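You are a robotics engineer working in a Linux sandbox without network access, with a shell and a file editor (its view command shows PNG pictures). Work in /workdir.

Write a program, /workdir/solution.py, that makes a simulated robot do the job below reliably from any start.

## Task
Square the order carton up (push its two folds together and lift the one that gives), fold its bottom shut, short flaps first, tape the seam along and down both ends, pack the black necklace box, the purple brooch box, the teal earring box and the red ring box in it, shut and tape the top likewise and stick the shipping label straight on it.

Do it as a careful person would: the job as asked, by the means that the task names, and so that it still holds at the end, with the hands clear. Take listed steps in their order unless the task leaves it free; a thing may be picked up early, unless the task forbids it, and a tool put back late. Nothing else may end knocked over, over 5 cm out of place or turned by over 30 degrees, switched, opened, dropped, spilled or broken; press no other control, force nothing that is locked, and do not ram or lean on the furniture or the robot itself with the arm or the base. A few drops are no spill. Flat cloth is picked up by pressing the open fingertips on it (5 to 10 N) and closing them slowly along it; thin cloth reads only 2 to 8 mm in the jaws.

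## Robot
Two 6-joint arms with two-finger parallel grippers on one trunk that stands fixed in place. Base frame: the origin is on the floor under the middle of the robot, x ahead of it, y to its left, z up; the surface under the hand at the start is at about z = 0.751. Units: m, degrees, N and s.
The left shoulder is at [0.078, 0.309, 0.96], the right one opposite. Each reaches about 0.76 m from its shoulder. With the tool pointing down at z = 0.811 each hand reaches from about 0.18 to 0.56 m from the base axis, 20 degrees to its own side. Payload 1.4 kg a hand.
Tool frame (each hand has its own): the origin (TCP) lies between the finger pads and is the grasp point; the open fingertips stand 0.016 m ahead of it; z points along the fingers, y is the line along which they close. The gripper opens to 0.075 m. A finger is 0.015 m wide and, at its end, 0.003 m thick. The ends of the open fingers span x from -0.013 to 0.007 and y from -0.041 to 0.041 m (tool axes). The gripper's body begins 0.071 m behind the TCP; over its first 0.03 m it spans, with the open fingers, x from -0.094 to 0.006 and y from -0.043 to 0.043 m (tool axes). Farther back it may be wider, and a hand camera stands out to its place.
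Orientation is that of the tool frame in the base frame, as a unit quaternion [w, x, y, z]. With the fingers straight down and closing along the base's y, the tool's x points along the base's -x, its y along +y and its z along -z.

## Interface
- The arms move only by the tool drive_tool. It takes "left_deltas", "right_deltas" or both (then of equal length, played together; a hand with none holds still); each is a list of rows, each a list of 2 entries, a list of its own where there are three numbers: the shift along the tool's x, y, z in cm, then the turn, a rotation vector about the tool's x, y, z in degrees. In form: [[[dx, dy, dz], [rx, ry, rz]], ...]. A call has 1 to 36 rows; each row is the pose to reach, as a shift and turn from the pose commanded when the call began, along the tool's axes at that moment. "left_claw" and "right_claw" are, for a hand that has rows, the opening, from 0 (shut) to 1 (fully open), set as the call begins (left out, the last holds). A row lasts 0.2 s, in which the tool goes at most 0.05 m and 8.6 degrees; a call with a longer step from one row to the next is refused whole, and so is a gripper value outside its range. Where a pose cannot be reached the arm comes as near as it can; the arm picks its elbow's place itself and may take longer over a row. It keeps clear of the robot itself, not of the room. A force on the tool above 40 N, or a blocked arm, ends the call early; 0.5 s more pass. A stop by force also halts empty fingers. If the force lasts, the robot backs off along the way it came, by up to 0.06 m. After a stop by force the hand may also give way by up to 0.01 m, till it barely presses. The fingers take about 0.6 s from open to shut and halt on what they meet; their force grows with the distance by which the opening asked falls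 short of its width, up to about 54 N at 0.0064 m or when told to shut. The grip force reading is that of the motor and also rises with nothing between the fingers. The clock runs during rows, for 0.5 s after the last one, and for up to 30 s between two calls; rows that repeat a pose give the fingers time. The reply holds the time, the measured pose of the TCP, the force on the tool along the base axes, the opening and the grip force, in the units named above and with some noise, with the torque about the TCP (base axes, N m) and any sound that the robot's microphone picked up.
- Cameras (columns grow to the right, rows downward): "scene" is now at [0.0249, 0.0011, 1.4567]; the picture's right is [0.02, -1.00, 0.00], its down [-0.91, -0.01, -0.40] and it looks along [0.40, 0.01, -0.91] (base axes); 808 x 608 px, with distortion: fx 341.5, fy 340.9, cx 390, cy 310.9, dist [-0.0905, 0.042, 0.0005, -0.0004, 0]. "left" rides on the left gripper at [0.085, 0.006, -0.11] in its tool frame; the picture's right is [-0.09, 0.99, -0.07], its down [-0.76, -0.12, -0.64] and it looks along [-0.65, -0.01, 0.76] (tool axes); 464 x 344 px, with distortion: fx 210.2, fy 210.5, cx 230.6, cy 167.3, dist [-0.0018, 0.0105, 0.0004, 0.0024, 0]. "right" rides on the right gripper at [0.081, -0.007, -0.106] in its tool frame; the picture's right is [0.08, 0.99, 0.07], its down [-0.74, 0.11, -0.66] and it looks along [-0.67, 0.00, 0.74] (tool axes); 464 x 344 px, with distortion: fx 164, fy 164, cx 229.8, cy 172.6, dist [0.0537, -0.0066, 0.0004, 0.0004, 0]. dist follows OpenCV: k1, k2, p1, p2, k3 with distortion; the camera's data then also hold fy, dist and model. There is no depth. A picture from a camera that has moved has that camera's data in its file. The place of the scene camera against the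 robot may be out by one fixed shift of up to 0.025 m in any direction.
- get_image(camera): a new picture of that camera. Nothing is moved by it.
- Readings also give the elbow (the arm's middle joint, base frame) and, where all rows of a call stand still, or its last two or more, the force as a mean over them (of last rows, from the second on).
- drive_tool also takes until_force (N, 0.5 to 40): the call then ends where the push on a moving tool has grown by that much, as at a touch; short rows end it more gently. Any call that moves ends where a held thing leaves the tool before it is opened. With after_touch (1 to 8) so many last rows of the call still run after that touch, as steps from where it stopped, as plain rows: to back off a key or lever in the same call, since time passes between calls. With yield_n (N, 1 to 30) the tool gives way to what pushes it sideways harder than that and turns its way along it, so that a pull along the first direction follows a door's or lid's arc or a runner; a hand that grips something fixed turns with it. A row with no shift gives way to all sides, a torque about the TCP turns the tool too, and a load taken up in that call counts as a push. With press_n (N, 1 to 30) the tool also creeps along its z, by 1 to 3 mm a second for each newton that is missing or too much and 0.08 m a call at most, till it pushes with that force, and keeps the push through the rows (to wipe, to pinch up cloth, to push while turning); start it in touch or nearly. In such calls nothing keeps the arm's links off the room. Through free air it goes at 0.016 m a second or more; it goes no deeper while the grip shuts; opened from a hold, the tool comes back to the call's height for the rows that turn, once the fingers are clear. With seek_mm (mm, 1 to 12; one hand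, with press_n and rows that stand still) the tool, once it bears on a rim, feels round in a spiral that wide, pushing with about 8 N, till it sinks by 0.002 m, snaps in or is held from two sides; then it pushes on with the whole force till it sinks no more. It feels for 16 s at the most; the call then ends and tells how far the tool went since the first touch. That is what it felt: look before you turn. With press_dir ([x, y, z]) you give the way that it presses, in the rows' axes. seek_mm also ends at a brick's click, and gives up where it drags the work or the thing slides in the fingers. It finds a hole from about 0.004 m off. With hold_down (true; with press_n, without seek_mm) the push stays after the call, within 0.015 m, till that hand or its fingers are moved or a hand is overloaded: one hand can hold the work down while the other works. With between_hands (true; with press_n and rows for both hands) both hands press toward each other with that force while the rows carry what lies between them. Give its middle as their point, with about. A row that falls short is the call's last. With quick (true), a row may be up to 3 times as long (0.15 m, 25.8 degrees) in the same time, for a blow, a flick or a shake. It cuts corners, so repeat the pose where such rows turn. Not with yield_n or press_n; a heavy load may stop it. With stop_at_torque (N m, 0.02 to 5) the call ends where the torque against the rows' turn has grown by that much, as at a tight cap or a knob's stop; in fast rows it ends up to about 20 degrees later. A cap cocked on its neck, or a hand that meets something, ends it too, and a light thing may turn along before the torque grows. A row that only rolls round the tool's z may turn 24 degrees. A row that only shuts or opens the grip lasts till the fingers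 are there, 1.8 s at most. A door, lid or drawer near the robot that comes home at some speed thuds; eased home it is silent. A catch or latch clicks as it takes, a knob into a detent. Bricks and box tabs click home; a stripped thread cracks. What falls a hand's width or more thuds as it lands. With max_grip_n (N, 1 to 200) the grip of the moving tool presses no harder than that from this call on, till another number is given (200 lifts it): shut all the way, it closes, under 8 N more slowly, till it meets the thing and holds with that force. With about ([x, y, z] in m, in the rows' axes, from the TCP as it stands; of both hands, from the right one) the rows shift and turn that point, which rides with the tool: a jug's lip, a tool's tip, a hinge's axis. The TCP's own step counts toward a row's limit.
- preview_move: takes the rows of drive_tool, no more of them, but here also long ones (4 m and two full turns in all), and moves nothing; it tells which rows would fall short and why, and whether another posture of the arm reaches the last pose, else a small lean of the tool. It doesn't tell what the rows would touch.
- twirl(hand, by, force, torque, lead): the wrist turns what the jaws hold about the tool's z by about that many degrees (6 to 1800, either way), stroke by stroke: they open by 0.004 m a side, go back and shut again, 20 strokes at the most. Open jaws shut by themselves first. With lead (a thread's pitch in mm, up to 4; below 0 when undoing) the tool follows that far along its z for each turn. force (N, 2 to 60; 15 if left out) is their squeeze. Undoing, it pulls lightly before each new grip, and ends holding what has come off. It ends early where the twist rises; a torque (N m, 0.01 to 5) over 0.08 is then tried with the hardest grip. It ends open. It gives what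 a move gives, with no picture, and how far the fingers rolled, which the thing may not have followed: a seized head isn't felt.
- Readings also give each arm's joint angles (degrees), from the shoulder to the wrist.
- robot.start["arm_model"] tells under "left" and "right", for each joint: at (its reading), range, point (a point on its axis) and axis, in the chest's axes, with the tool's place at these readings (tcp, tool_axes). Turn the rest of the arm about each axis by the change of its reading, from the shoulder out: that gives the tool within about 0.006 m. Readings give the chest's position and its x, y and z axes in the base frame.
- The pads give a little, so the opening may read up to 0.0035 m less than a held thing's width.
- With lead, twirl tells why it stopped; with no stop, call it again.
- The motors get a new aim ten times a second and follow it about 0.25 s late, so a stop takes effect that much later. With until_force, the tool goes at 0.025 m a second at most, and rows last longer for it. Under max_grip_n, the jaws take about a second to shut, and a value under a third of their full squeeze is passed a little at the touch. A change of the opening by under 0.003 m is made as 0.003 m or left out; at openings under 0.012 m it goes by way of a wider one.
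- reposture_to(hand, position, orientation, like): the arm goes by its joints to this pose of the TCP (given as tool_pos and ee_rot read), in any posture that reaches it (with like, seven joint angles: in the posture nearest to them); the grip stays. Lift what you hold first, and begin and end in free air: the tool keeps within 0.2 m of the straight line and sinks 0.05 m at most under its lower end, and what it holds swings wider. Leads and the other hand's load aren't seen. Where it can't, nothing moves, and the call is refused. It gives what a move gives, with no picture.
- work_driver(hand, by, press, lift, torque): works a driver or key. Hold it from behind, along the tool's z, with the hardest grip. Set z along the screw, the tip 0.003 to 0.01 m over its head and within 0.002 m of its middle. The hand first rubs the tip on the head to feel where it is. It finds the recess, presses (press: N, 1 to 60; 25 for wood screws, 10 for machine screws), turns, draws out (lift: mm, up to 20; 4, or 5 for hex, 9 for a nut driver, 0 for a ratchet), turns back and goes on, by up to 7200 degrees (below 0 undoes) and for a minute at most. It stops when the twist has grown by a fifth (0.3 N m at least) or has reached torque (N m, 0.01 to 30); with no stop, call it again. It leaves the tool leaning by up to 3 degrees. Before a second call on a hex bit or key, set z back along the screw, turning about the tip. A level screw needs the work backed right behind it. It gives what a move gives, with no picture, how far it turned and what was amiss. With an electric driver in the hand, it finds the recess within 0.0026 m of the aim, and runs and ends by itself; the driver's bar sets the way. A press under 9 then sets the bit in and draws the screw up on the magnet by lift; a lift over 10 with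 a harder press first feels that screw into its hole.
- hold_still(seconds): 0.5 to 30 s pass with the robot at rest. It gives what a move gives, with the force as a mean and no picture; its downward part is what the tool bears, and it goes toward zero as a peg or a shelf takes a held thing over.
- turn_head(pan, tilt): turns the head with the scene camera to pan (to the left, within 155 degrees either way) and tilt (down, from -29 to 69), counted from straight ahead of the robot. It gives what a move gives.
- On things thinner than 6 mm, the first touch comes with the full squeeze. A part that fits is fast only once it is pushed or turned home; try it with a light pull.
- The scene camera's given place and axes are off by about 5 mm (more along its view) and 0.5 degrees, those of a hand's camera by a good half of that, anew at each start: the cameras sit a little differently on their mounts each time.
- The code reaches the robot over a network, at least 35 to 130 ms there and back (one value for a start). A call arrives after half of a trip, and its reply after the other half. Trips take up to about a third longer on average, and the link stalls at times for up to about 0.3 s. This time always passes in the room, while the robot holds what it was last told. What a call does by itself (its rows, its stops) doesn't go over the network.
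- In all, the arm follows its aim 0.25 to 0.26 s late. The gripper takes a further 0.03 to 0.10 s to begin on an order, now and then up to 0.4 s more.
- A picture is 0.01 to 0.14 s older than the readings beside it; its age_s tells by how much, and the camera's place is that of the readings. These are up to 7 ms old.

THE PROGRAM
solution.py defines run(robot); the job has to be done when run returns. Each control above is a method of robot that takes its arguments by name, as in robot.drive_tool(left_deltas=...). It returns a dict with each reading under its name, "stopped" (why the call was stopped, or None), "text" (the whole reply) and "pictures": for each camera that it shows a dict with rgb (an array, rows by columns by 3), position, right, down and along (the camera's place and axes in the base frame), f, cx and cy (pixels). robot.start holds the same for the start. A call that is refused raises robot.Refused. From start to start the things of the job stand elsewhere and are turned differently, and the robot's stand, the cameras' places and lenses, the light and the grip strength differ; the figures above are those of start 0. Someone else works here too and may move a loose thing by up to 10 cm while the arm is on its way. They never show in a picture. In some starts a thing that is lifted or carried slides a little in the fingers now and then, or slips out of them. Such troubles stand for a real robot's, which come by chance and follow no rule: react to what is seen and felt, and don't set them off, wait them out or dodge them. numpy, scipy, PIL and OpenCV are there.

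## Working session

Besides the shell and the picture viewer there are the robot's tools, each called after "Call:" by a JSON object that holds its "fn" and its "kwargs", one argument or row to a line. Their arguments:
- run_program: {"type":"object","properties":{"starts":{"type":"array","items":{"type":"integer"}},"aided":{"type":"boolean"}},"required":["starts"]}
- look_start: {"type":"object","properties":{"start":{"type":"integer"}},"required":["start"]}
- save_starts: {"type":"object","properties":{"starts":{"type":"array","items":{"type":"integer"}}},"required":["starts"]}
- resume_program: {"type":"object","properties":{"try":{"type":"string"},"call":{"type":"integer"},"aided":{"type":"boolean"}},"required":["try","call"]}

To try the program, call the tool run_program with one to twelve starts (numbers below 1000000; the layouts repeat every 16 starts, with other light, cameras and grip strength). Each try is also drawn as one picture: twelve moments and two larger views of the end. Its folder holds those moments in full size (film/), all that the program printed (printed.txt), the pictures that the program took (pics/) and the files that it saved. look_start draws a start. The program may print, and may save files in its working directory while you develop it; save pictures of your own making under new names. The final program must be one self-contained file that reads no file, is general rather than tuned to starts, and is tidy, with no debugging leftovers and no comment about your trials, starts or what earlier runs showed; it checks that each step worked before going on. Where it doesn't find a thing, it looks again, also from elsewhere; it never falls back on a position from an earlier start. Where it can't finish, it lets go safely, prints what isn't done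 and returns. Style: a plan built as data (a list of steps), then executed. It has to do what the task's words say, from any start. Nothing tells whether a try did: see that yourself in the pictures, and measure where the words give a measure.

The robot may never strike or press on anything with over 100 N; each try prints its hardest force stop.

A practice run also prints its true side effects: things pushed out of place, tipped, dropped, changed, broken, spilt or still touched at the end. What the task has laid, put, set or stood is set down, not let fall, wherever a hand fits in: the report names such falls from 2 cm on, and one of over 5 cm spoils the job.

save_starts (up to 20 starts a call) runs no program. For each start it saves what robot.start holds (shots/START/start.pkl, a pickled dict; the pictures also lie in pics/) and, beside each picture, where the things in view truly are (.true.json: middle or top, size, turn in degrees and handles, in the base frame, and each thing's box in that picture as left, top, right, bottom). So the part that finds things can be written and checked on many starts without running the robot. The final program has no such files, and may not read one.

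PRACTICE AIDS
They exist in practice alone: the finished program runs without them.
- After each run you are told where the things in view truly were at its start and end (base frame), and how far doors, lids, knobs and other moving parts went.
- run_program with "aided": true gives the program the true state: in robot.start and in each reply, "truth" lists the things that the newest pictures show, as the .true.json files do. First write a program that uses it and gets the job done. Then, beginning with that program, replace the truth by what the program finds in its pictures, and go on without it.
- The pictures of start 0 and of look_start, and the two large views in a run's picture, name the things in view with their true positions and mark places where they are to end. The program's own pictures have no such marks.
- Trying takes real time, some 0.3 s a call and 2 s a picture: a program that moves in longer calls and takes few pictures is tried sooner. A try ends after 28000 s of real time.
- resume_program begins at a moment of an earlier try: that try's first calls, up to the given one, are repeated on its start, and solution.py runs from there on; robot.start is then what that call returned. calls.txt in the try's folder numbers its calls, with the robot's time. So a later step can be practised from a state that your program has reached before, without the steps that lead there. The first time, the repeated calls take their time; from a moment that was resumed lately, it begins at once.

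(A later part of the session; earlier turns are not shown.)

View /workdir/v/m.png

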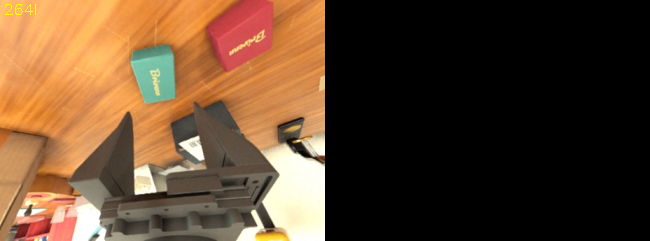

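```bash
cd /workdir && cat mk.sh && cat dev/parts.txt && wc -l dev/*.py && cat dev/kin.py dev/rig.py
```

```text
#!/bin/sh
# ./mk.sh [python line appended] ; env S=sight file list, T=tail lines, D=dry start
cd /workdir/dev; cat $(cat parts.txt) job.py sight_gun.py ${S:-truesight.py} erect.py flaps.py tape.py pack.py label.py main.py drive.py $X > ../solution.py; cd ..; echo "$1" >> solution.py
cd /tmp; [ "$D" = no ] || python3 /workdir/dev/dry.py $D 2>&1 | grep -v "(check\|roller s" | tail -${T:-8} | cut -c1-200
kin.py rig.py cam.py calib.py room.py dbg.py
    48 dev/ba.py
    35 dev/ba2.py
   128 dev/calib.py
   185 dev/cam.py
   175 dev/dbg.py
    66 dev/drive.py
    32 dev/dry.py
   301 dev/erect.py
    54 dev/exp1.py
    24 dev/exp10.py
    44 dev/exp11.py
    24 dev/exp12.py
    16 dev/exp13.py
    53 dev/exp14.py
    39 dev/exp15.py
    38 dev/exp16.py
    49 dev/exp17.py
    49 dev/exp18.py
    61 dev/exp19.py
    32 dev/exp2.py
    19 dev/exp20.py
    37 dev/exp21.py
    25 dev/exp22.py
    25 dev/exp23.py
    23 dev/exp24.py
     9 dev/exp25.py
    29 dev/exp26.py
    19 dev/exp27.py
    38 dev/exp28.py
    19 dev/exp29.py
    27 dev/exp3.py
    43 dev/exp30.py
    84 dev/exp31.py
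    92 dev/exp32.py
    82 dev/exp33.py
    52 dev/exp34.py
    46 dev/exp35.py
    48 dev/exp36.py
    10 dev/exp37.py
    13 dev/exp38.py
    25 dev/exp39.py
    36 dev/exp4.py
    22 dev/exp40.py
    27 dev/exp41.py
     6 dev/exp42.py
    35 dev/exp5.py
    34 dev/exp6.py
    35 dev/exp7.py
    26 dev/exp8.py
    17 dev/exp9.py
   181 dev/flaps.py
    99 dev/job.py
   138 dev/kin.py
    70 dev/label.py
    58 dev/lib.py
    48 dev/main.py
    21 dev/mkds.py
    17 dev/mont.py
   133 dev/pack.py
    50 dev/prim.py
    48 dev/ref.py
   270 dev/rig.py
   337 dev/room.py
   112 dev/see.py
    39 dev/sight_carton.py
    54 dev/sight_gun.py
    59 dev/sight_things.py
    30 dev/sol.py
   132 dev/tape.py
    20 dev/tbox.py
    28 dev/tcal.py
    20 dev/tcar.py
     8 dev/tcar2.py
    17 dev/tgun.py
    45 dev/truesight.py
  4490 total
import math
from collections import namedtuple
from contextlib import suppress
from functools import cached_property, partial
from itertools import pairwise, product

import cv2
import numpy as np
from scipy.optimize import least_squares
from scipy.sparse import csr_matrix
from scipy.spatial.distance import cdist
from scipy.spatial.transform import Rotation as Rot

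X, Y, Z = np.eye(3)
LEVEL, NONE = X + Y, np.zeros(3)
HANDS = ("left", "right")
FULL_GAP = 0.075
TIP = np.array([0.0, 0.0, 0.015])


def cross(a, b):
    return np.array([a[1] * b[2] - a[2] * b[1], a[2] * b[0] - a[0] * b[2], a[0] * b[1] - a[1] * b[0]])


def unit(v):
    v = np.asarray(v, float)
    return v / np.linalg.norm(v)


def turn(axis, deg):
    """Rotation matrix about an axis."""
    x, y, z = unit(axis)
    k = np.array([[0, -z, y], [z, 0, -x], [-y, x, 0]])
    a = math.radians(deg)
    return np.eye(3) + math.sin(a) * k + (1 - math.cos(a)) * k @ k


def frame(z, x=None, y=None):
    """Tool axes (as columns) from the fingers' direction and one more axis."""
    z = unit(z)
    if x is None:
        x = cross(y, z)
    x = unit(np.asarray(x, float) - np.dot(x, z) * z)
    return np.column_stack([x, cross(z, x), z])


def from_quat(q):
    return Rot.from_quat([q[1], q[2], q[3], q[0]]).as_matrix()


def to_quat(R):
    x, y, z, w = Rot.from_matrix(R).as_quat()
    return [float(w), float(x), float(y), float(z)]


def rotvec(R):
    return np.degrees(Rot.from_matrix(R).as_rotvec())


def from_rotvec(v):
    return Rot.from_rotvec(np.radians(v)).as_matrix()


class Kinematics:
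    """Closed-form model of one arm. Joints: yaw, shoulder, elbow, pitch, swing, roll."""

    UPPER, FORE, BEND = 0.264, math.hypot(0.245, 0.06), math.degrees(math.atan2(0.06, 0.245))
    OUT, WRIST, TOOL = 0.02, 0.074, np.array([0.044, 0.0, 0.1663])
    R0 = np.array([[0.0, 0, 1], [0, 1, 0], [-1, 0, 0]])
    LOW = np.array([-148.0, -88, 2, -88, -88, -118])
    HIGH = np.array([148.0, 118, 175, 88, 88, 118])
    MASS = np.array([0.0, 1.2, 0.85, 0.45, 0.35, 0.55])

    def __init__(self, hand):
        self.side = 1 if hand == "left" else -1
        self.base = np.array([0.06, 0.3 * self.side, 0.96])

    def from_reading(self, j):
        s = self.side
        return np.array([-s * j[0], j[1], j[3], j[4], s * (j[5] - 90), -s * j[6]])

    def links(self, q):
        """Shoulder, elbow, pitch joint, wrist centre, TCP and the tool's axes."""
        A = turn(Z, q[0])
        shoulder = self.base + A[:, 0] * self.OUT
        elbow = shoulder + A @ turn(Y, q[1])[:, 2] * self.UPPER
        pitch = elbow + A @ turn(Y, q[1] + q[2] - self.BEND)[:, 2] * self.FORE
        B = A @ turn(Y, q[1] + q[2] - 90 + q[3])
        wrist = pitch + B[:, 0] * self.WRIST
        R = B @ turn(Z, q[4]) @ turn(X, q[5]) @ self.R0
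        return shoulder, elbow, pitch, wrist, wrist + R @ self.TOOL, R

    def pose(self, q):
        return self.links(q)[4:]

    def joints(self, p, R):
        """Joint angles for a pose. Where the arm is too short, the elbow's is under BEND."""
        w = p - R @ self.TOOL - self.base
        yaw = math.atan2(w[1], w[0])
        c, s = math.cos(yaw), math.sin(yaw)
        M = np.array([[c, s, 0], [-s, c, 0], [0, 0, 1]]) @ R @ self.R0.T
        swing = math.asin(max(-1, min(1, M[1, 0])))
        phi = math.atan2(-M[2, 0], M[0, 0])
        roll = math.atan2(-M[1, 2], M[1, 1])
        r = math.hypot(w[0], w[1]) - self.OUT - self.WRIST * math.cos(phi)
        h = w[2] + self.WRIST * math.sin(phi)
        k = (r * r + h * h - self.UPPER ** 2 - self.FORE ** 2) / (2 * self.UPPER * self.FORE)
        e = math.acos(max(k, -1)) if k < 1 else 2 * (1 - k)
        shoulder = math.atan2(r, h) - math.atan2(self.FORE * math.sin(e), self.UPPER + self.FORE * k)
        q = np.degrees([yaw, shoulder, e, phi, swing, roll])
        q[2] += self.BEND
        q[3] = (q[3] - q[1] - q[2] + 270) % 360 - 180
        return q

    def margin(self, p, R, zero=0.0):
        """Degrees that the tightest joint has to spare; below zero the pose is out of reach."""
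        q = self.joints(p, R)
        return float(min((q - zero - self.LOW).min(), (self.HIGH - q + zero).min(), (q[2] - self.BEND) / 2 - 4))

    def axes(self, q):
        """A point on each joint's axis, and its direction."""
        shoulder, elbow, pitch, wrist, _, R = self.links(q)
        across = turn(Z, q[0])[:, 1]
        return (np.array([self.base, shoulder, elbow, pitch, wrist, wrist]),
                np.array([Z, across, across, across, cross(wrist - pitch, across) / self.WRIST, R[:, 2]]))

    def jacobian(self, q, point):
        """Motion (m, rad) of a point on the tool per radian of each joint."""
        origins, axes = self.axes(q)
        return np.vstack([np.cross(axes, point - origins).T, axes.T])

    def weight(self, q):
        """Rough torque of the arm's own weight about each joint."""
        origins, axes = self.axes(q)
        middles = np.vstack([origins[:1], (origins[1:4] + origins[2:5]) / 2, origins[5] + np.outer([0.03, 0.08], axes[5])])
        carried = np.cumsum(self.MASS[::-1])[::-1, None]
        moment = np.cumsum((self.MASS[:, None] * middles)[::-1], 0)[::-1] - carried * origins
        return 9.81 * (axes[:, 1] * moment[:, 0] - axes[:, 0] * moment[:, 1])


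class Trouble(Exception):
    """A step cannot go on."""


def check(fine, otherwise):
    if not fine:
        raise Trouble(otherwise)


def blend(a, b, s):
    return a[0] + s * (b[0] - a[0]), from_rotvec(s * rotvec(b[1] @ a[1].T)) @ a[1]


def apart(a, b):
    return np.linalg.norm(a[0] - b[0]), math.degrees(math.acos(min(1, (np.sum(a[1] * b[1]) - 1) / 2)))


class Arm:
    """One arm: its readings, what they mean in the room, and what to command to get somewhere.

    The joints have zero errors, sag and play (so the tool is not where it is read), and they
    stick (so the reading trails the command). Both are taken out here.
    """

    USUAL = np.array([0.0, 10, 95, 75, 0, 0])
    SAG = np.array([0.0, 0.045, 0.04, 0.5, 0.45, 0.0])
    PLAY = np.array([0.14, 0.03, 0.03, 0.03, 0.05, 0.05])
    STICK = np.array([0.24, 0.2, 0.21, 0.33, 0.36, 0.42])
    STICK_PER_NM = np.array([0.03, 0.066, 0.07, 0.15, 0.25, 0.2])
    GIVE = np.degrees(1 / np.array([80.0, 80, 80, 10, 10, 10]))
    WRIST_TORQUE = 3.6

    def __init__(self, hand, start):
        self.hand = hand
        self.kin = Kinematics(hand)
        self.zero, self.shift = np.zeros(6), np.zeros(3)
        self.stick = np.ones(6)
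        self.way = np.zeros(6)
        self.push, self.at = np.zeros(3), TIP
        self.weight, self.weight_at = 0.0, TIP
        self.read(start)
        model = start.get("arm_model")
        self.want = self.kin.from_reading(model[hand]["at"]) if model else self.q
        self.sent = self.kin.pose(self.want)
        self.claw = self.gap / FULL_GAP

    def read(self, reply):
        h = self.hand
        self.q = self.kin.from_reading(reply[h + "_joint angles"])
        self.force = np.array(reply.get(h + "_mean force", reply[h + "_wrist_force"]), float)
        self.gap = reply[h + "_finger_gap"]

    def set_errors(self, zero, shift):
        """The joints' zero errors, and by how much the tool is misplaced in the usual posture."""
        self.zero = zero
        self.shift = shift + self.kin.pose(self.USUAL)[0] - self.kin.pose(self.USUAL + zero)[0]

    def true_pose(self, q, way):
        p, R = self.kin.pose(q + self.zero + self.SAG * self.kin.weight(q) - self.PLAY * way)
        return p + self.shift, R

    @property
    def pose(self):
        """Where the tool is."""
        return self.true_pose(self.bent, self.way)

    @property
    def bent(self):
        return self.q - self.SAG * self.strain(self.q, self.push)

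    def strain(self, q, push):
        """Joint torques that bear the load and make the point `at` of the tool exert a force."""
        return self.levers(q, self.at) @ push + self.levers(q, self.weight_at)[:, 2] * self.weight

    def levers(self, q, point):
        p, R = self.kin.pose(q + self.zero)
        return self.kin.jacobian(q + self.zero, p + R @ point)[:3].T

    @property
    def felt(self):
        """The force that the point `at` exerts, judged by how far the joints give."""
        lag = self.lag(self.q)
        torque = (self.kin.joints(*self.sent) - self.q - 0.7 * self.way * lag) / self.GIVE - self.strain(self.q, np.zeros(3))
        trust = self.GIVE / lag
        return np.linalg.lstsq(self.levers(self.q, self.at) * trust[:, None], torque * trust, rcond=None)[0]

    @property
    def aim(self):
        """Where the tool was told to be."""
        return self.true_pose(self.want, 0)

    def joints(self, pose):
        """The reading at which the tool truly has this pose."""
        q = self.kin.joints(pose[0] - self.shift, pose[1])
        if q[2] < self.kin.BEND:
            raise Trouble(f"the {self.hand} arm is too short for a move")
        return q - self.zero - self.SAG * self.kin.weight(q)

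    def margin(self, pose):
        return self.kin.margin(pose[0] - self.shift, pose[1], self.zero)

    def lag(self, q):
        return self.stick * (self.STICK + self.STICK_PER_NM * np.abs(self.kin.weight(q) - self.strain(q, self.push)))

    def ahead(self, q, push):
        """The joint angles to command so that the soft joints come to q while the tool pushes."""
        return q + (self.GIVE + self.SAG) * self.strain(q, push)

    def commands(self, path, pushes=None):
        """Poses to command so that the readings follow a path of joint angles while the tool pushes."""
        poses = []
        for q, push in zip(path, pushes or [self.push] * len(path)):
            self.push = push / max(1, np.abs(self.strain(q, push)[3:]).max() / self.WRIST_TORQUE)
            self.way = np.clip(self.way + (q - self.want) / 0.08, -1, 1)
            self.want = q
            lead = self.ahead(q, self.push) + self.way * (self.lag(q) + self.PLAY)
            check(np.maximum(self.kin.LOW - q, q - self.kin.HIGH).max() < 4, f"a joint of the {self.hand} arm would pass its end")
            poses.append(self.kin.pose(np.clip(lead, self.kin.LOW + 0.3, self.kin.HIGH - 0.3)))
        return poses


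class Rig:
    """Moves of both arms, given as true poses in the base frame."""

    def __init__(self, robot):
        self.robot = robot
        self.arm = {h: Arm(h, robot.start) for h in HANDS}
        self.mount = {c: np.zeros(6) for c in ("scene",) + HANDS}
        self.reply = robot.start
        self.seat = {h: self.camera_seat(h, robot.start) for h in HANDS if h in robot.start.get("pictures", ())}

    @staticmethod
    def camera_seat(hand, start):
        """The tool's pose in the axes of its camera."""
        view, axes = View(start["pictures"][hand]), Rot.from_quat(np.roll(start[hand + "_ee_rot"], -1)).as_matrix()
        return (start[hand + "_tool_pos"] - view.p) @ view.R, view.R.T @ axes

    def take(self, reply):
        self.reply = reply
        for arm in self.arm.values():
            arm.read(reply)
        return reply

    def send(self, poses, claws, **options):
        """One call of drive_tool. Returns why it was stopped, or None."""
        for h, path in poses.items():
            p0, R0 = self.arm[h].sent
            options[h + "_deltas"] = [[(100 * R0.T @ (p - p0)).tolist(), rotvec(R0.T @ R).tolist()] for p, R in path]
            if h in claws:
                options[h + "_claw"] = self.arm[h].claw = float(np.clip(claws[h], 0, 1))
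            if any(d > 0.049 or a > 8.5 for d, a in map(apart, [(p0, R0)] + path, path)):
                options["quick"] = True
        reply = self.take(self.robot.drive_tool(**options))
        for h, path in poses.items():
            self.arm[h].sent = path[-1]
        after_call(self, options, reply)
        stopped = reply["stopped"] or ("out of reach" in reply["text"] and "out of reach") or None
        if stopped:
            for h in HANDS:
                self.regain(h)
        return stopped

    def regain(self, hand):
        """After a stop the commanded pose is unknown: command the present one afresh."""
        arm = self.arm[hand]
        arm.want, arm.way, arm.push = arm.q, np.zeros(6), np.zeros(3)
        arm.sent = arm.kin.pose(arm.q)
        try:
            self.take(self.robot.reposture_to(hand=hand, position=arm.sent[0].tolist(), orientation=to_quat(arm.sent[1]),
                                              like=list(self.reply[hand + "_joint angles"])))
            after_call(self, {hand + "_deltas": 0}, self.reply)
        except self.robot.Refused as e:
            log("regain refused", e)

    def play(self, paths, claws=None, push=None, **options):
        """Follow lists of joint angles, one per row."""
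        n = max(len(path) for path in paths.values())
        before = {h: (self.arm[h].want, self.arm[h].way, self.arm[h].push) for h in paths}
        try:
            poses = {h: self.arm[h].commands(list(path) + [path[-1]] * (n - len(path)), (push or {}).get(h)) for h, path in paths.items()}
        except Trouble:
            for h, state in before.items():
                self.arm[h].want, self.arm[h].way, self.arm[h].push = state
            raise
        for i in range(0, n, 36):
            stopped = self.send({h: path[i:i + 36] for h, path in poses.items()}, {} if i else claws or {}, **options)
            if stopped:
                return stopped
        return None

    def line(self, goals, step=0.025, claws=None, rest=0, spin=7.5, push=None, **options):
        """Straight moves through lists of poses; the hands pass their k-th poses together.

        push gives the force that a hand exerts at each pose, or at the last one.
        """
        goals = {h: g if isinstance(g, list) else [g] for h, g in goals.items()}
        legs = max(len(g) for g in goals.values())
        goals = {h: [self.arm[h].aim] + g + g[-1:] * (legs - len(g)) for h, g in goals.items()}
        rows = [max(1, *(math.ceil(max(d / step, a / spin) - 0.05) for d, a in (apart(*g[k:k + 2]) for g in goals.values())))
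                for k in range(legs)]
        marks = [(k, (i + 1) / n) for k, n in enumerate(rows) for i in range(n)] + [(legs - 1, 1.0)] * rest
        paths = {h: [self.arm[h].joints(blend(g[k], g[k + 1], s)) for k, s in marks] for h, g in goals.items()}
        pushes = {}
        for h, force in (push or {}).items():
            if isinstance(force, list):
                force = [self.arm[h].push] + force
                pushes[h] = [force[k] + s * (force[k + 1] - force[k]) for k, s in marks]
            else:
                pushes[h] = list(np.linspace(self.arm[h].push, force, len(marks) + 1)[1:])
        return self.play(paths, claws, pushes, **options)

    def swing(self, goals, claws=None, step=0.05, spin=16):
        """Moves through free air that are straight in the joints; goals are poses or joint angles."""
        goals = {h: g if isinstance(g, list) else [g] for h, g in goals.items()}
        paths = {h: [self.arm[h].want] for h in goals}
        for k in range(max(len(g) for g in goals.values())):
            to = {h: g[min(k, len(g) - 1)] for h, g in goals.items()}
            to = {h: self.arm[h].joints(g) if isinstance(g, tuple) else g for h, g in to.items()}
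            n = 1
            for h in goals:
                poses = [self.arm[h].kin.pose(q) for q in np.linspace(paths[h][-1], to[h], 7)]
                n = max(n, *(math.ceil(6 * max(d / step, a / spin)) for d, a in map(apart, poses, poses[1:])))
            for h in goals:
                paths[h] += list(np.linspace(paths[h][-1], to[h], n + 1)[1:])
        return self.play({h: path[1:] for h, path in paths.items()}, claws)

    def settle(self, *hands, within=0.0012, tries=2):
        """In free air, take out what sticking joints have left of the last move."""
        for _ in range(tries):
            poses = {}
            for h in hands:
                arm = self.arm[h]
                miss = arm.want + arm.PLAY * arm.way - arm.q
                if np.linalg.norm(arm.kin.pose(arm.q + miss)[0] - arm.kin.pose(arm.q)[0]) > within:
                    lag, lead = arm.lag(arm.q), arm.kin.joints(*arm.sent) - arm.q
                    moving = np.abs(miss) > 0.08
                    way = np.sign(miss)
                    lead = np.where(moving, miss + np.where(lead * way > 0.6 * lag, lead, 0.85 * way * lag), lead)
                    poses[h] = [arm.kin.pose(np.clip(arm.q + np.clip(lead, -2.5, 2.5), arm.kin.LOW + 0.3, arm.kin.HIGH - 0.3))]
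            if not poses or self.send(poses, {}):
                return

    def grip(self, claws, rows=1, **options):
        return self.send({h: [self.arm[h].sent] * rows for h in claws}, claws, **options)

    def look(self, camera):
        """A picture, with the camera's place put right."""
        reply = self.robot.get_image(camera=camera)
        view = View(reply["pictures"][camera])
        view.camera = camera
        if camera in HANDS:
            arm, (p, R) = self.arm[camera], self.seat[camera]
            arm.q = arm.kin.joints(view.p + view.R @ p, view.R @ R)
            view.reading = arm.q, arm.bent, arm.way
        self.correct(view)
        after_look(self, view, reply)
        return view

    def correct(self, view):
        p, R = view.given
        slip = self.mount[view.camera]
        p, R = p + R @ slip[:3], R @ from_rotvec(slip[3:])
        if view.camera in HANDS:
            arm, (q, bent, way) = self.arm[view.camera], view.reading
            (p0, R0), (p1, R1) = arm.kin.pose(q), arm.true_pose(bent, way)
            p, R = p1 + R1 @ R0.T @ (p - p0), R1 @ R0.T @ R
            view.tool = p1, R1
        view.p, view.R = p, R
```

```bash
cd /workdir && cat dev/cam.py dev/calib.py
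```

```text
# ---------------------------------------------------------------- pictures

MIX = np.float32([[0.3, 0.5, 0.2], [1, -1, 0], [0.5, 0.5, -1]])
FAINT = 0.1


class View:
    """One picture with its lens and its place."""

    def __init__(self, pic):
        self.rgb = np.ascontiguousarray(pic["rgb"], np.uint8)
        self.p = np.array(pic["position"], float)
        u, _, vt = np.linalg.svd(np.column_stack([pic["right"], pic["down"], pic["along"]]))
        self.R = u @ vt
        self.given = self.p, self.R
        self.f = np.array([pic["f"], pic.get("fy", pic["f"])], float)
        self.c = np.array([pic["cx"], pic["cy"]], float)
        self.dist = np.array(pic.get("dist", np.zeros(5)), float)
        self.cover(np.zeros((0, 4)))

    @cached_property
    def smooth(self):
        return cv2.GaussianBlur(self.rgb.astype(np.float32), (0, 0), 0.6) + 12

    @cached_property
    def planes(self):
        """The picture as lightness and two colour differences, which shadows change little."""
        return np.log(self.smooth) @ MIX.T

    def project(self, points):
        """Pixels of points; those behind or far beside the camera land far outside the picture."""
        local = (np.asarray(points, float) - self.p) @ self.R
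        depth = np.maximum(local[..., 2], 1e-3)
        x, y = local[..., 0] / depth, local[..., 1] / depth
        k1, k2, p1, p2, k3 = self.dist
        r2 = np.minimum(x * x + y * y, 3.5)
        s = 1 + r2 * (k1 + r2 * (k2 + r2 * k3))
        a, b = np.clip(x, -2, 2), np.clip(y, -2, 2)
        return np.stack([x * s + 2 * p1 * a * b + p2 * (r2 + 2 * a * a),
                         y * s + p1 * (r2 + 2 * b * b) + 2 * p2 * a * b], -1) * self.f + self.c

    def rays(self, pixels):
        pixels = np.asarray(pixels, float)
        K = np.array([[self.f[0], 0, self.c[0]], [0, self.f[1], self.c[1]], [0, 0, 1]])
        n = cv2.undistortPointsIter(pixels.reshape(-1, 1, 2), K, self.dist, None, None, (cv2.TERM_CRITERIA_COUNT, 25, 0))
        return (np.c_[n.reshape(-1, 2), np.ones(len(n))] @ self.R.T).reshape(pixels.shape[:-1] + (3,))

    def on_level(self, pixels, z):
        d = self.rays(pixels)
        return self.p + d * ((z - self.p[2]) / d[..., 2:])

    def cover(self, balls):
        """Leave out the picture's rim and what some balls hide."""
        self.free = np.zeros(self.rgb.shape[:2], np.uint8)
        self.free[3:-3, 3:-3] = 1
        depth = (balls[:, :3] - self.p) @ self.R[:, 2]
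        for ball, distance in zip(balls[depth > 0.05], depth[depth > 0.05]):
            radius = (1.25 * ball[3] + 0.007) * self.f[0] / distance
            cv2.circle(self.free, self.project(ball[:3]).astype(int).tolist(), round(radius), 0, -1)

    def shows(self, pixels):
        x, y = np.moveaxis(np.clip(pixels + 0.5, 0, np.subtract(self.free.shape[::-1], 1)).astype(int), -1, 0)
        return self.free[y, x] > 0


def sample(image, pixels):
    """Image values between the pixels."""
    grid = np.asarray(pixels, np.float32)
    flat = grid.reshape(-1, grid.shape[-2], 2)
    return cv2.remap(image, flat, None, cv2.INTER_LINEAR, borderMode=cv2.BORDER_REPLICATE).reshape(grid.shape[:-1] + image.shape[2:])


def scan(view, centre, reach, yaws, score, extent, cell=0.002):
    """Where a flat pattern fits at the height of a centre and within reach of it: a score, place and axes for each yaw, the best first.

    score(patch) rates all places at once; patch(x0, x1, y0, y1) is the mean colour of a rectangle in the pattern's axes.
    """
    n, m = round(reach / cell), round(extent / cell) + 1
    steps = np.arange(-n - m, n + m) + 0.5
    grid = cell * np.stack(np.meshgrid(steps, steps, 0, indexing="ij"), -1)[:, :, 0]
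    spots = grid[m:m + 2 * n + 1, m:m + 2 * n + 1] - cell / 2 * LEVEL
    beyond, found = np.linalg.norm(spots, axis=2) > reach, []
    for yaw in yaws:
        R = turn(Z, yaw)
        sums = np.moveaxis(cv2.integral(sample(view.planes, view.project(centre + grid @ R.T))), 2, 0).copy()

        def patch(*bounds):
            ends = np.sort(np.reshape(bounds, (2, 2))).ravel()
            a, b, c, d = (slice(k, k + 2 * n + 1) for k in np.round(ends / cell).astype(int) + m)
            return (sums[:, b, d] - sums[:, a, d] - sums[:, b, c] + sums[:, a, c]) / ((b.start - a.start) * (d.start - c.start))

        scores = np.where(beyond, -np.inf, score(patch))
        found.append((scores.max(), centre + R @ spots.reshape(-1, 3)[scores.argmax()], R))
    return sorted(found, key=lambda f: -f[0])


def rims(patch, size, a, b):
    """The colours of four strips along a rectangle's sides, from a to b outside them."""
    x, y = np.array(size[:2]) / 2
    return np.array([patch(s * (x + a), s * (x + b), -y, y) for s in (1, -1)] + [patch(-x, x, s * (y + a), s * (y + b)) for s in (1, -1)])


def on_blocks(blocks, owner, local):
    """Points given in the blocks' own measures, -1 to 1."""
    return blocks[owner, :3] + np.einsum("nij,nj->ni", blocks[owner, 3:12].reshape(-1, 3, 3), local * blocks[owner, 12:])


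def hidden(eye, points, blocks):
    """Which points lie behind or inside some blocks."""
    axes, half = blocks[:, 3:12].reshape(-1, 3, 3), np.maximum(blocks[:, 12:, None] - 1e-5, 0)
    start = np.einsum("ni,nij->nj", eye - blocks[:, :3], axes)[..., None]
    slowness = 1 / (axes.transpose(0, 2, 1) @ (points - eye).T + 1e-12)
    middle, span = -start * slowness, half * np.abs(slowness)
    return ((middle - span).max(1) < np.minimum((middle + span).min(1), 1)).any(0)


def edge_marks(blocks, spacing):
    """Marks along the blocks' edges: to which block each belongs, where on it it lies, and the way its edge runs."""
    rows = []
    for k, axis, a, b in product(range(len(blocks)), range(3), (-1, 1), (-1, 1)):
        n = round(2 * blocks[k, 12 + axis] / spacing - 0.3)
        local = np.roll(np.c_[(np.arange(n) * 2 + 1) / max(n, 1) - 1, np.tile([a, b], (n, 1))], axis, 1)
        rows.append(np.c_[np.full(n, k), local, np.tile(np.eye(3)[axis], (n, 1))])
    rows = np.vstack(rows)
    return rows[:, 0].astype(int), rows[:, 1:4], rows[:, 4:]


def edge_profile(view, blocks, marks, reach):
    """The marks that show, their pixels, the ways across their edges, and how sharply the picture changes along these."""
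    points = on_blocks(blocks, *marks[:2])
    shown = view.shows(view.project(points)) & ~hidden(view.p, points, blocks)
    owner, local, run = (m[shown | (not shown.any())] for m in marks)
    pixels, ahead = (view.project(on_blocks(blocks, owner, local + s * run)) for s in (0, 0.01))
    along = (ahead - pixels) / (np.linalg.norm(ahead - pixels, axis=1, keepdims=True) + 1e-12)
    normal = along[:, ::-1] * [1, -1]
    strip = pixels[:, None] + np.arange(-reach - 1, reach + 1.1, 0.5)[:, None] * normal[:, None]
    values = sum(sample(view.smooth, strip + s * along[:, None]) for s in (-1.2, 0, 1.2)) @ MIX.T
    change = np.linalg.norm((values[:, 4:] - values[:, :-4]) * [1, 1.5, 1.5], axis=2) / values[..., :1].mean(1)
    return (owner, local), pixels, normal, change * shown.any()


def support(change):
    return change ** 2 / (change ** 2 + FAINT ** 2)


def agreement(view, blocks, marks):
    """For each spot of the picture on which marks show, how well they lie on an edge."""
    _, pixels, _, strength = edge_profile(view, blocks, marks, 1)
    spots, spot = np.unique(pixels // 5 @ [1, 1000], return_inverse=True)
    best = np.zeros(len(spots))
    np.maximum.at(best, spot, support(strength.max(1)))
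    return best


def covered(view, likely, blocks):
    """The sum of a half-size map over the patch that some thin plates make in the picture."""
    corners = on_blocks(blocks, np.arange(len(blocks)).repeat(4), np.tile([(-1, -1, 0), (1, -1, 0), (1, 1, 0), (-1, 1, 0)], (len(blocks), 1)))
    mask = np.zeros(likely.shape, np.uint8)
    for plate in view.project(corners).reshape(-1, 4, 2):
        cv2.fillConvexPoly(mask, np.int32(8 * np.clip(plate, -999, 1999)), 1, shift=4)
    return likely[mask & view.free[::2, ::2] > 0].sum()


def fit_edges(view, model, spread, reaches=(5, 4, 4, 3, 3, 2, 2), spacing=0.005):
    """Move a model onto the picture's edges, from model(0) on. Returns the share of its outlines that lie on one, and the model."""
    spread, x, share = np.array(spread), np.zeros(len(spread)), 0.0
    marks = edge_marks(model(x).blocks(), spacing)
    for reach in reaches:
        shown, pixels, normal, strength = edge_profile(view, model(x * spread).blocks(), marks, reach)
        rows, inner, offsets = np.arange(len(pixels)), strength[:, 1:-1], np.arange(0.5 - reach, reach, 0.5)
        peaks = np.where((inner >= strength[:, :-2]) & (inner >= strength[:, 2:]), inner, 0)
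        k = (peaks * np.exp(-0.5 * (offsets / reach) ** 2)).argmax(1)
        low, top, high = strength[rows, k], strength[rows, k + 1], strength[rows, k + 2]
        miss = offsets[k] + np.clip(0.25 * (high - low) / (2 * top - low - high + 1e-9), -0.25, 0.25)
        weight, step = support(peaks[rows, k]), np.zeros(len(x))
        moved = [view.project(on_blocks(model((x + e) * spread).blocks(), *shown)) - pixels for e in 0.01 * np.eye(len(x))]
        slope = 100 * np.sum(moved * normal, 2).T
        for scale in (reach, 0.7 * reach):
            w = weight / (1 + ((miss - slope @ step) / scale) ** 2) ** 2 / 2
            step = np.linalg.solve((slope.T * w) @ slope + np.eye(len(x)), (slope.T * w) @ miss - x)
        x += step
        share = np.sum(weight / (1 + ((miss - slope @ step) / 1.5) ** 2)) / max(len(miss), 12)
    return share, model(x * spread)


# ---------------------------------------------------------------- self-calibration

MIRROR = np.array([-1, 1, 1, 1, -1, -1])
SURVEY = np.array([[15, 25, 66, 80, 6, 6], [-17, 25, 55, 82, 14, -60], [8, 8, 98, 52, -12, -80],
                   [27, -15, 138, 20, -22, -23], [37, -4, 116, 35, -29, 15], [11, 38, 58, 82, -2, 87],
                   [-14, 12, 100, 42, 35, 80], [-32, 0, 142, 4, 59, 50], [-32, 0, 108, 45, 32, -20]], float)
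ASIDE = np.array([-70.0, 8, 90, 75, 0, 0])


def both(q):
    return {"left": q * MIRROR, "right": q}


def features(view):
    """Directions (camera axes) and descriptors of the picture's spots, the gripper left out."""
    spots, words = cv2.SIFT_create(1500, contrastThreshold=0.015).detectAndCompute(cv2.cvtColor(view.rgb, cv2.COLOR_RGB2GRAY), None)
    rays = view.rays(np.array([s.pt for s in spots]) - 0.25)
    rays /= np.linalg.norm(rays, axis=1, keepdims=True)
    return rays @ view.R, np.sqrt(words / words.sum(1, keepdims=True))


def skew(a, b, base):
    """Angle by which two rays from the ends of a base line miss each other."""
    spread = np.sum(np.cross(a, base) ** 2 + np.cross(b, base) ** 2, -1)
    return np.sum(np.cross(a, b) * base, -1) / np.sqrt(spread + 1e-12)


def match_views(views):
    found = [features(v) for v in views]
    pairs = []
    for i, j in zip(*np.triu_indices(len(views), 1)):
        alike = found[i][1] @ found[j][1].T
        own, other = np.arange(len(alike)), alike.argmax(1)
        best, mutual = alike[own, other].copy(), alike.argmax(0)[other] == own
        alike[own, other] = 0
        keep = mutual & (1 - best < 0.65 * (1 - alike.max(1)))
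        a, b = found[i][0][keep], found[j][0][other[keep]]
        ra, rb, base = a @ views[i].R.T, b @ views[j].R.T, unit(views[j].p - views[i].p)
        keep = (np.abs(skew(ra, rb, base)) < 0.1) & (ra @ base > rb @ base - 0.1)
        if views[i].camera == views[j].camera:
            keep &= np.linalg.norm(a - b, axis=1) > 0.02
        if keep.sum() > 3:
            pairs.append(np.c_[np.tile([i, j], (keep.sum(), 1)), a[keep], b[keep]])
    pairs = np.vstack(pairs)
    return pairs[:, 0].astype(int), pairs[:, 1].astype(int), pairs[:, 2:5], pairs[:, 5:]


def calibrate(rig, views):
    """Find the joints' zero errors and the cameras' seats that make all pictures agree.

    Returns the points of the room that the pictures have in common.
    """
    i, j, a, b = match_views(views)
    seat = [0.002] * 3 + [0.25] * 3
    zero = [0.4, 0.4, 0.4, 2.5, 2.5, 3.0]
    spread = np.array(zero + seat + zero + seat + [0.01] * 3 + [0.6] * 3 + [0.003] * 6)
    slack = np.tile([0.0004] * 3 + [0.07] * 3, len(views))
    shared, size = len(spread), len(spread) + len(slack)

    def places(x):
        errors = (x[:shared] * spread).reshape(6, 6)
        for k, h in enumerate(HANDS):
            rig.arm[h].set_errors(errors[2 * k], errors[5, 3 * k:3 * k + 3])
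            rig.mount[h] = errors[2 * k + 1]
        rig.mount["scene"] = errors[4]
        for v in views:
            rig.correct(v)
        return np.array([np.r_[v.p, rotvec(v.R @ v.given[1].T)] for v in views]) + (x[shared:] * slack).reshape(-1, 6)

    given = np.array([v.given[1] for v in views])

    def lines(first, second):
        return (np.einsum("nij,nj->ni", (from_rotvec(first[:, 3:]) @ given)[i], a),
                np.einsum("nij,nj->ni", (from_rotvec(second[:, 3:]) @ given)[j], b), second[j, :3] - first[i, :3])

    x, nudges = np.zeros(size), 1e-5 * np.eye(6)
    cells = np.repeat(np.arange(len(i)), 12), (np.c_[i, j].repeat(6, 1) * 6 + np.arange(12) % 6).ravel()
    for k, scale in enumerate([0.05, 0.03, 0.03, 0.02, 0.012, 0.008, 0.005, 0.005, 0.003, 0.003] + [0.002] * 20):
        if k in (0, 10):
            moved = np.stack([(places(x + 0.01 * e) - places(x - 0.01 * e)).ravel() / 0.02 for e in np.eye(size)[:shared]], 1)
            chain = np.c_[moved, np.diag(slack)]
        at = places(x)
        miss = skew(*lines(at, at))
        slope = np.stack([skew(*lines(at + e, at)) for e in nudges] + [skew(*lines(at, at + e)) for e in nudges], 1)
        weight = 1 / (1 + (miss / scale) ** 2) / scale
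        slope = csr_matrix((((slope - miss[:, None]) * 1e5 * weight[:, None]).ravel(), cells), shape=(len(i), len(slack)))
        x -= np.linalg.solve(chain.T @ (slope.T @ slope).toarray() @ chain + np.eye(size), chain.T @ (slope.T @ (weight * miss)) + x)
    at = places(x)
    rig.debug = x[shared:].reshape(-1, 6), slope, at
    ra, rb, base = lines(at, at)
    across = np.cross(ra, rb)
    good = (np.abs(skew(ra, rb, base)) < 0.003) & (np.linalg.norm(across, axis=1) > 0.3)
    reach = np.sum(np.cross(base, rb) * across, 1) / (np.sum(across ** 2, 1) + 1e-12)
    return (at[i, :3] + ra * reach[:, None])[good & (reach > 0.1)]


def table_height(points):
    """The level at which most points near the robot lie."""
    z = points[(points[:, 0] > 0.2) & (points[:, 0] < 0.75) & (np.abs(points[:, 1]) < 0.6), 2]
    levels = np.arange(0.725, 0.775, 0.0002)
    return levels[np.exp(-0.5 * ((z[:, None] - levels) / 0.0012) ** 2).sum(0).argmax()]


def survey(rig):
    views = []
    rig.take(rig.robot.turn_head(pan=-12, tilt=58))
    for q in SURVEY:
        rig.swing(both(q))
        rig.take(rig.robot.hold_still(seconds=0.5))
        views += [rig.look(h) for h in HANDS]
    rig.swing(both(ASIDE))
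    views.append(rig.look("scene"))
    return views, calibrate(rig, views)


def backdrop(points):
    """The leaflet's slanted plane, behind which the table's machines stand, as a block."""
    points = points[(points[:, 2] > table_height(points) + 0.03) & (points[:, 0] > 0.55)]
    dice, best = np.random.default_rng(0), []
    for _ in range(300):
        a, b, c = dice.choice(points, 3, replace=False)
        normal = cross(b - a, c - a)
        best = max(best, points[np.abs((points - a) @ normal) < 0.005 * np.linalg.norm(normal)], key=len)
    normal = np.linalg.svd(best - best.mean(0), full_matrices=False)[2][2]
    R = frame(Z - normal[2] * normal, x=normal * np.sign(normal[0]))
    return block(best.mean(0) + 0.19 * R[:, 0], R, [0.4, 3, 0.8])
```

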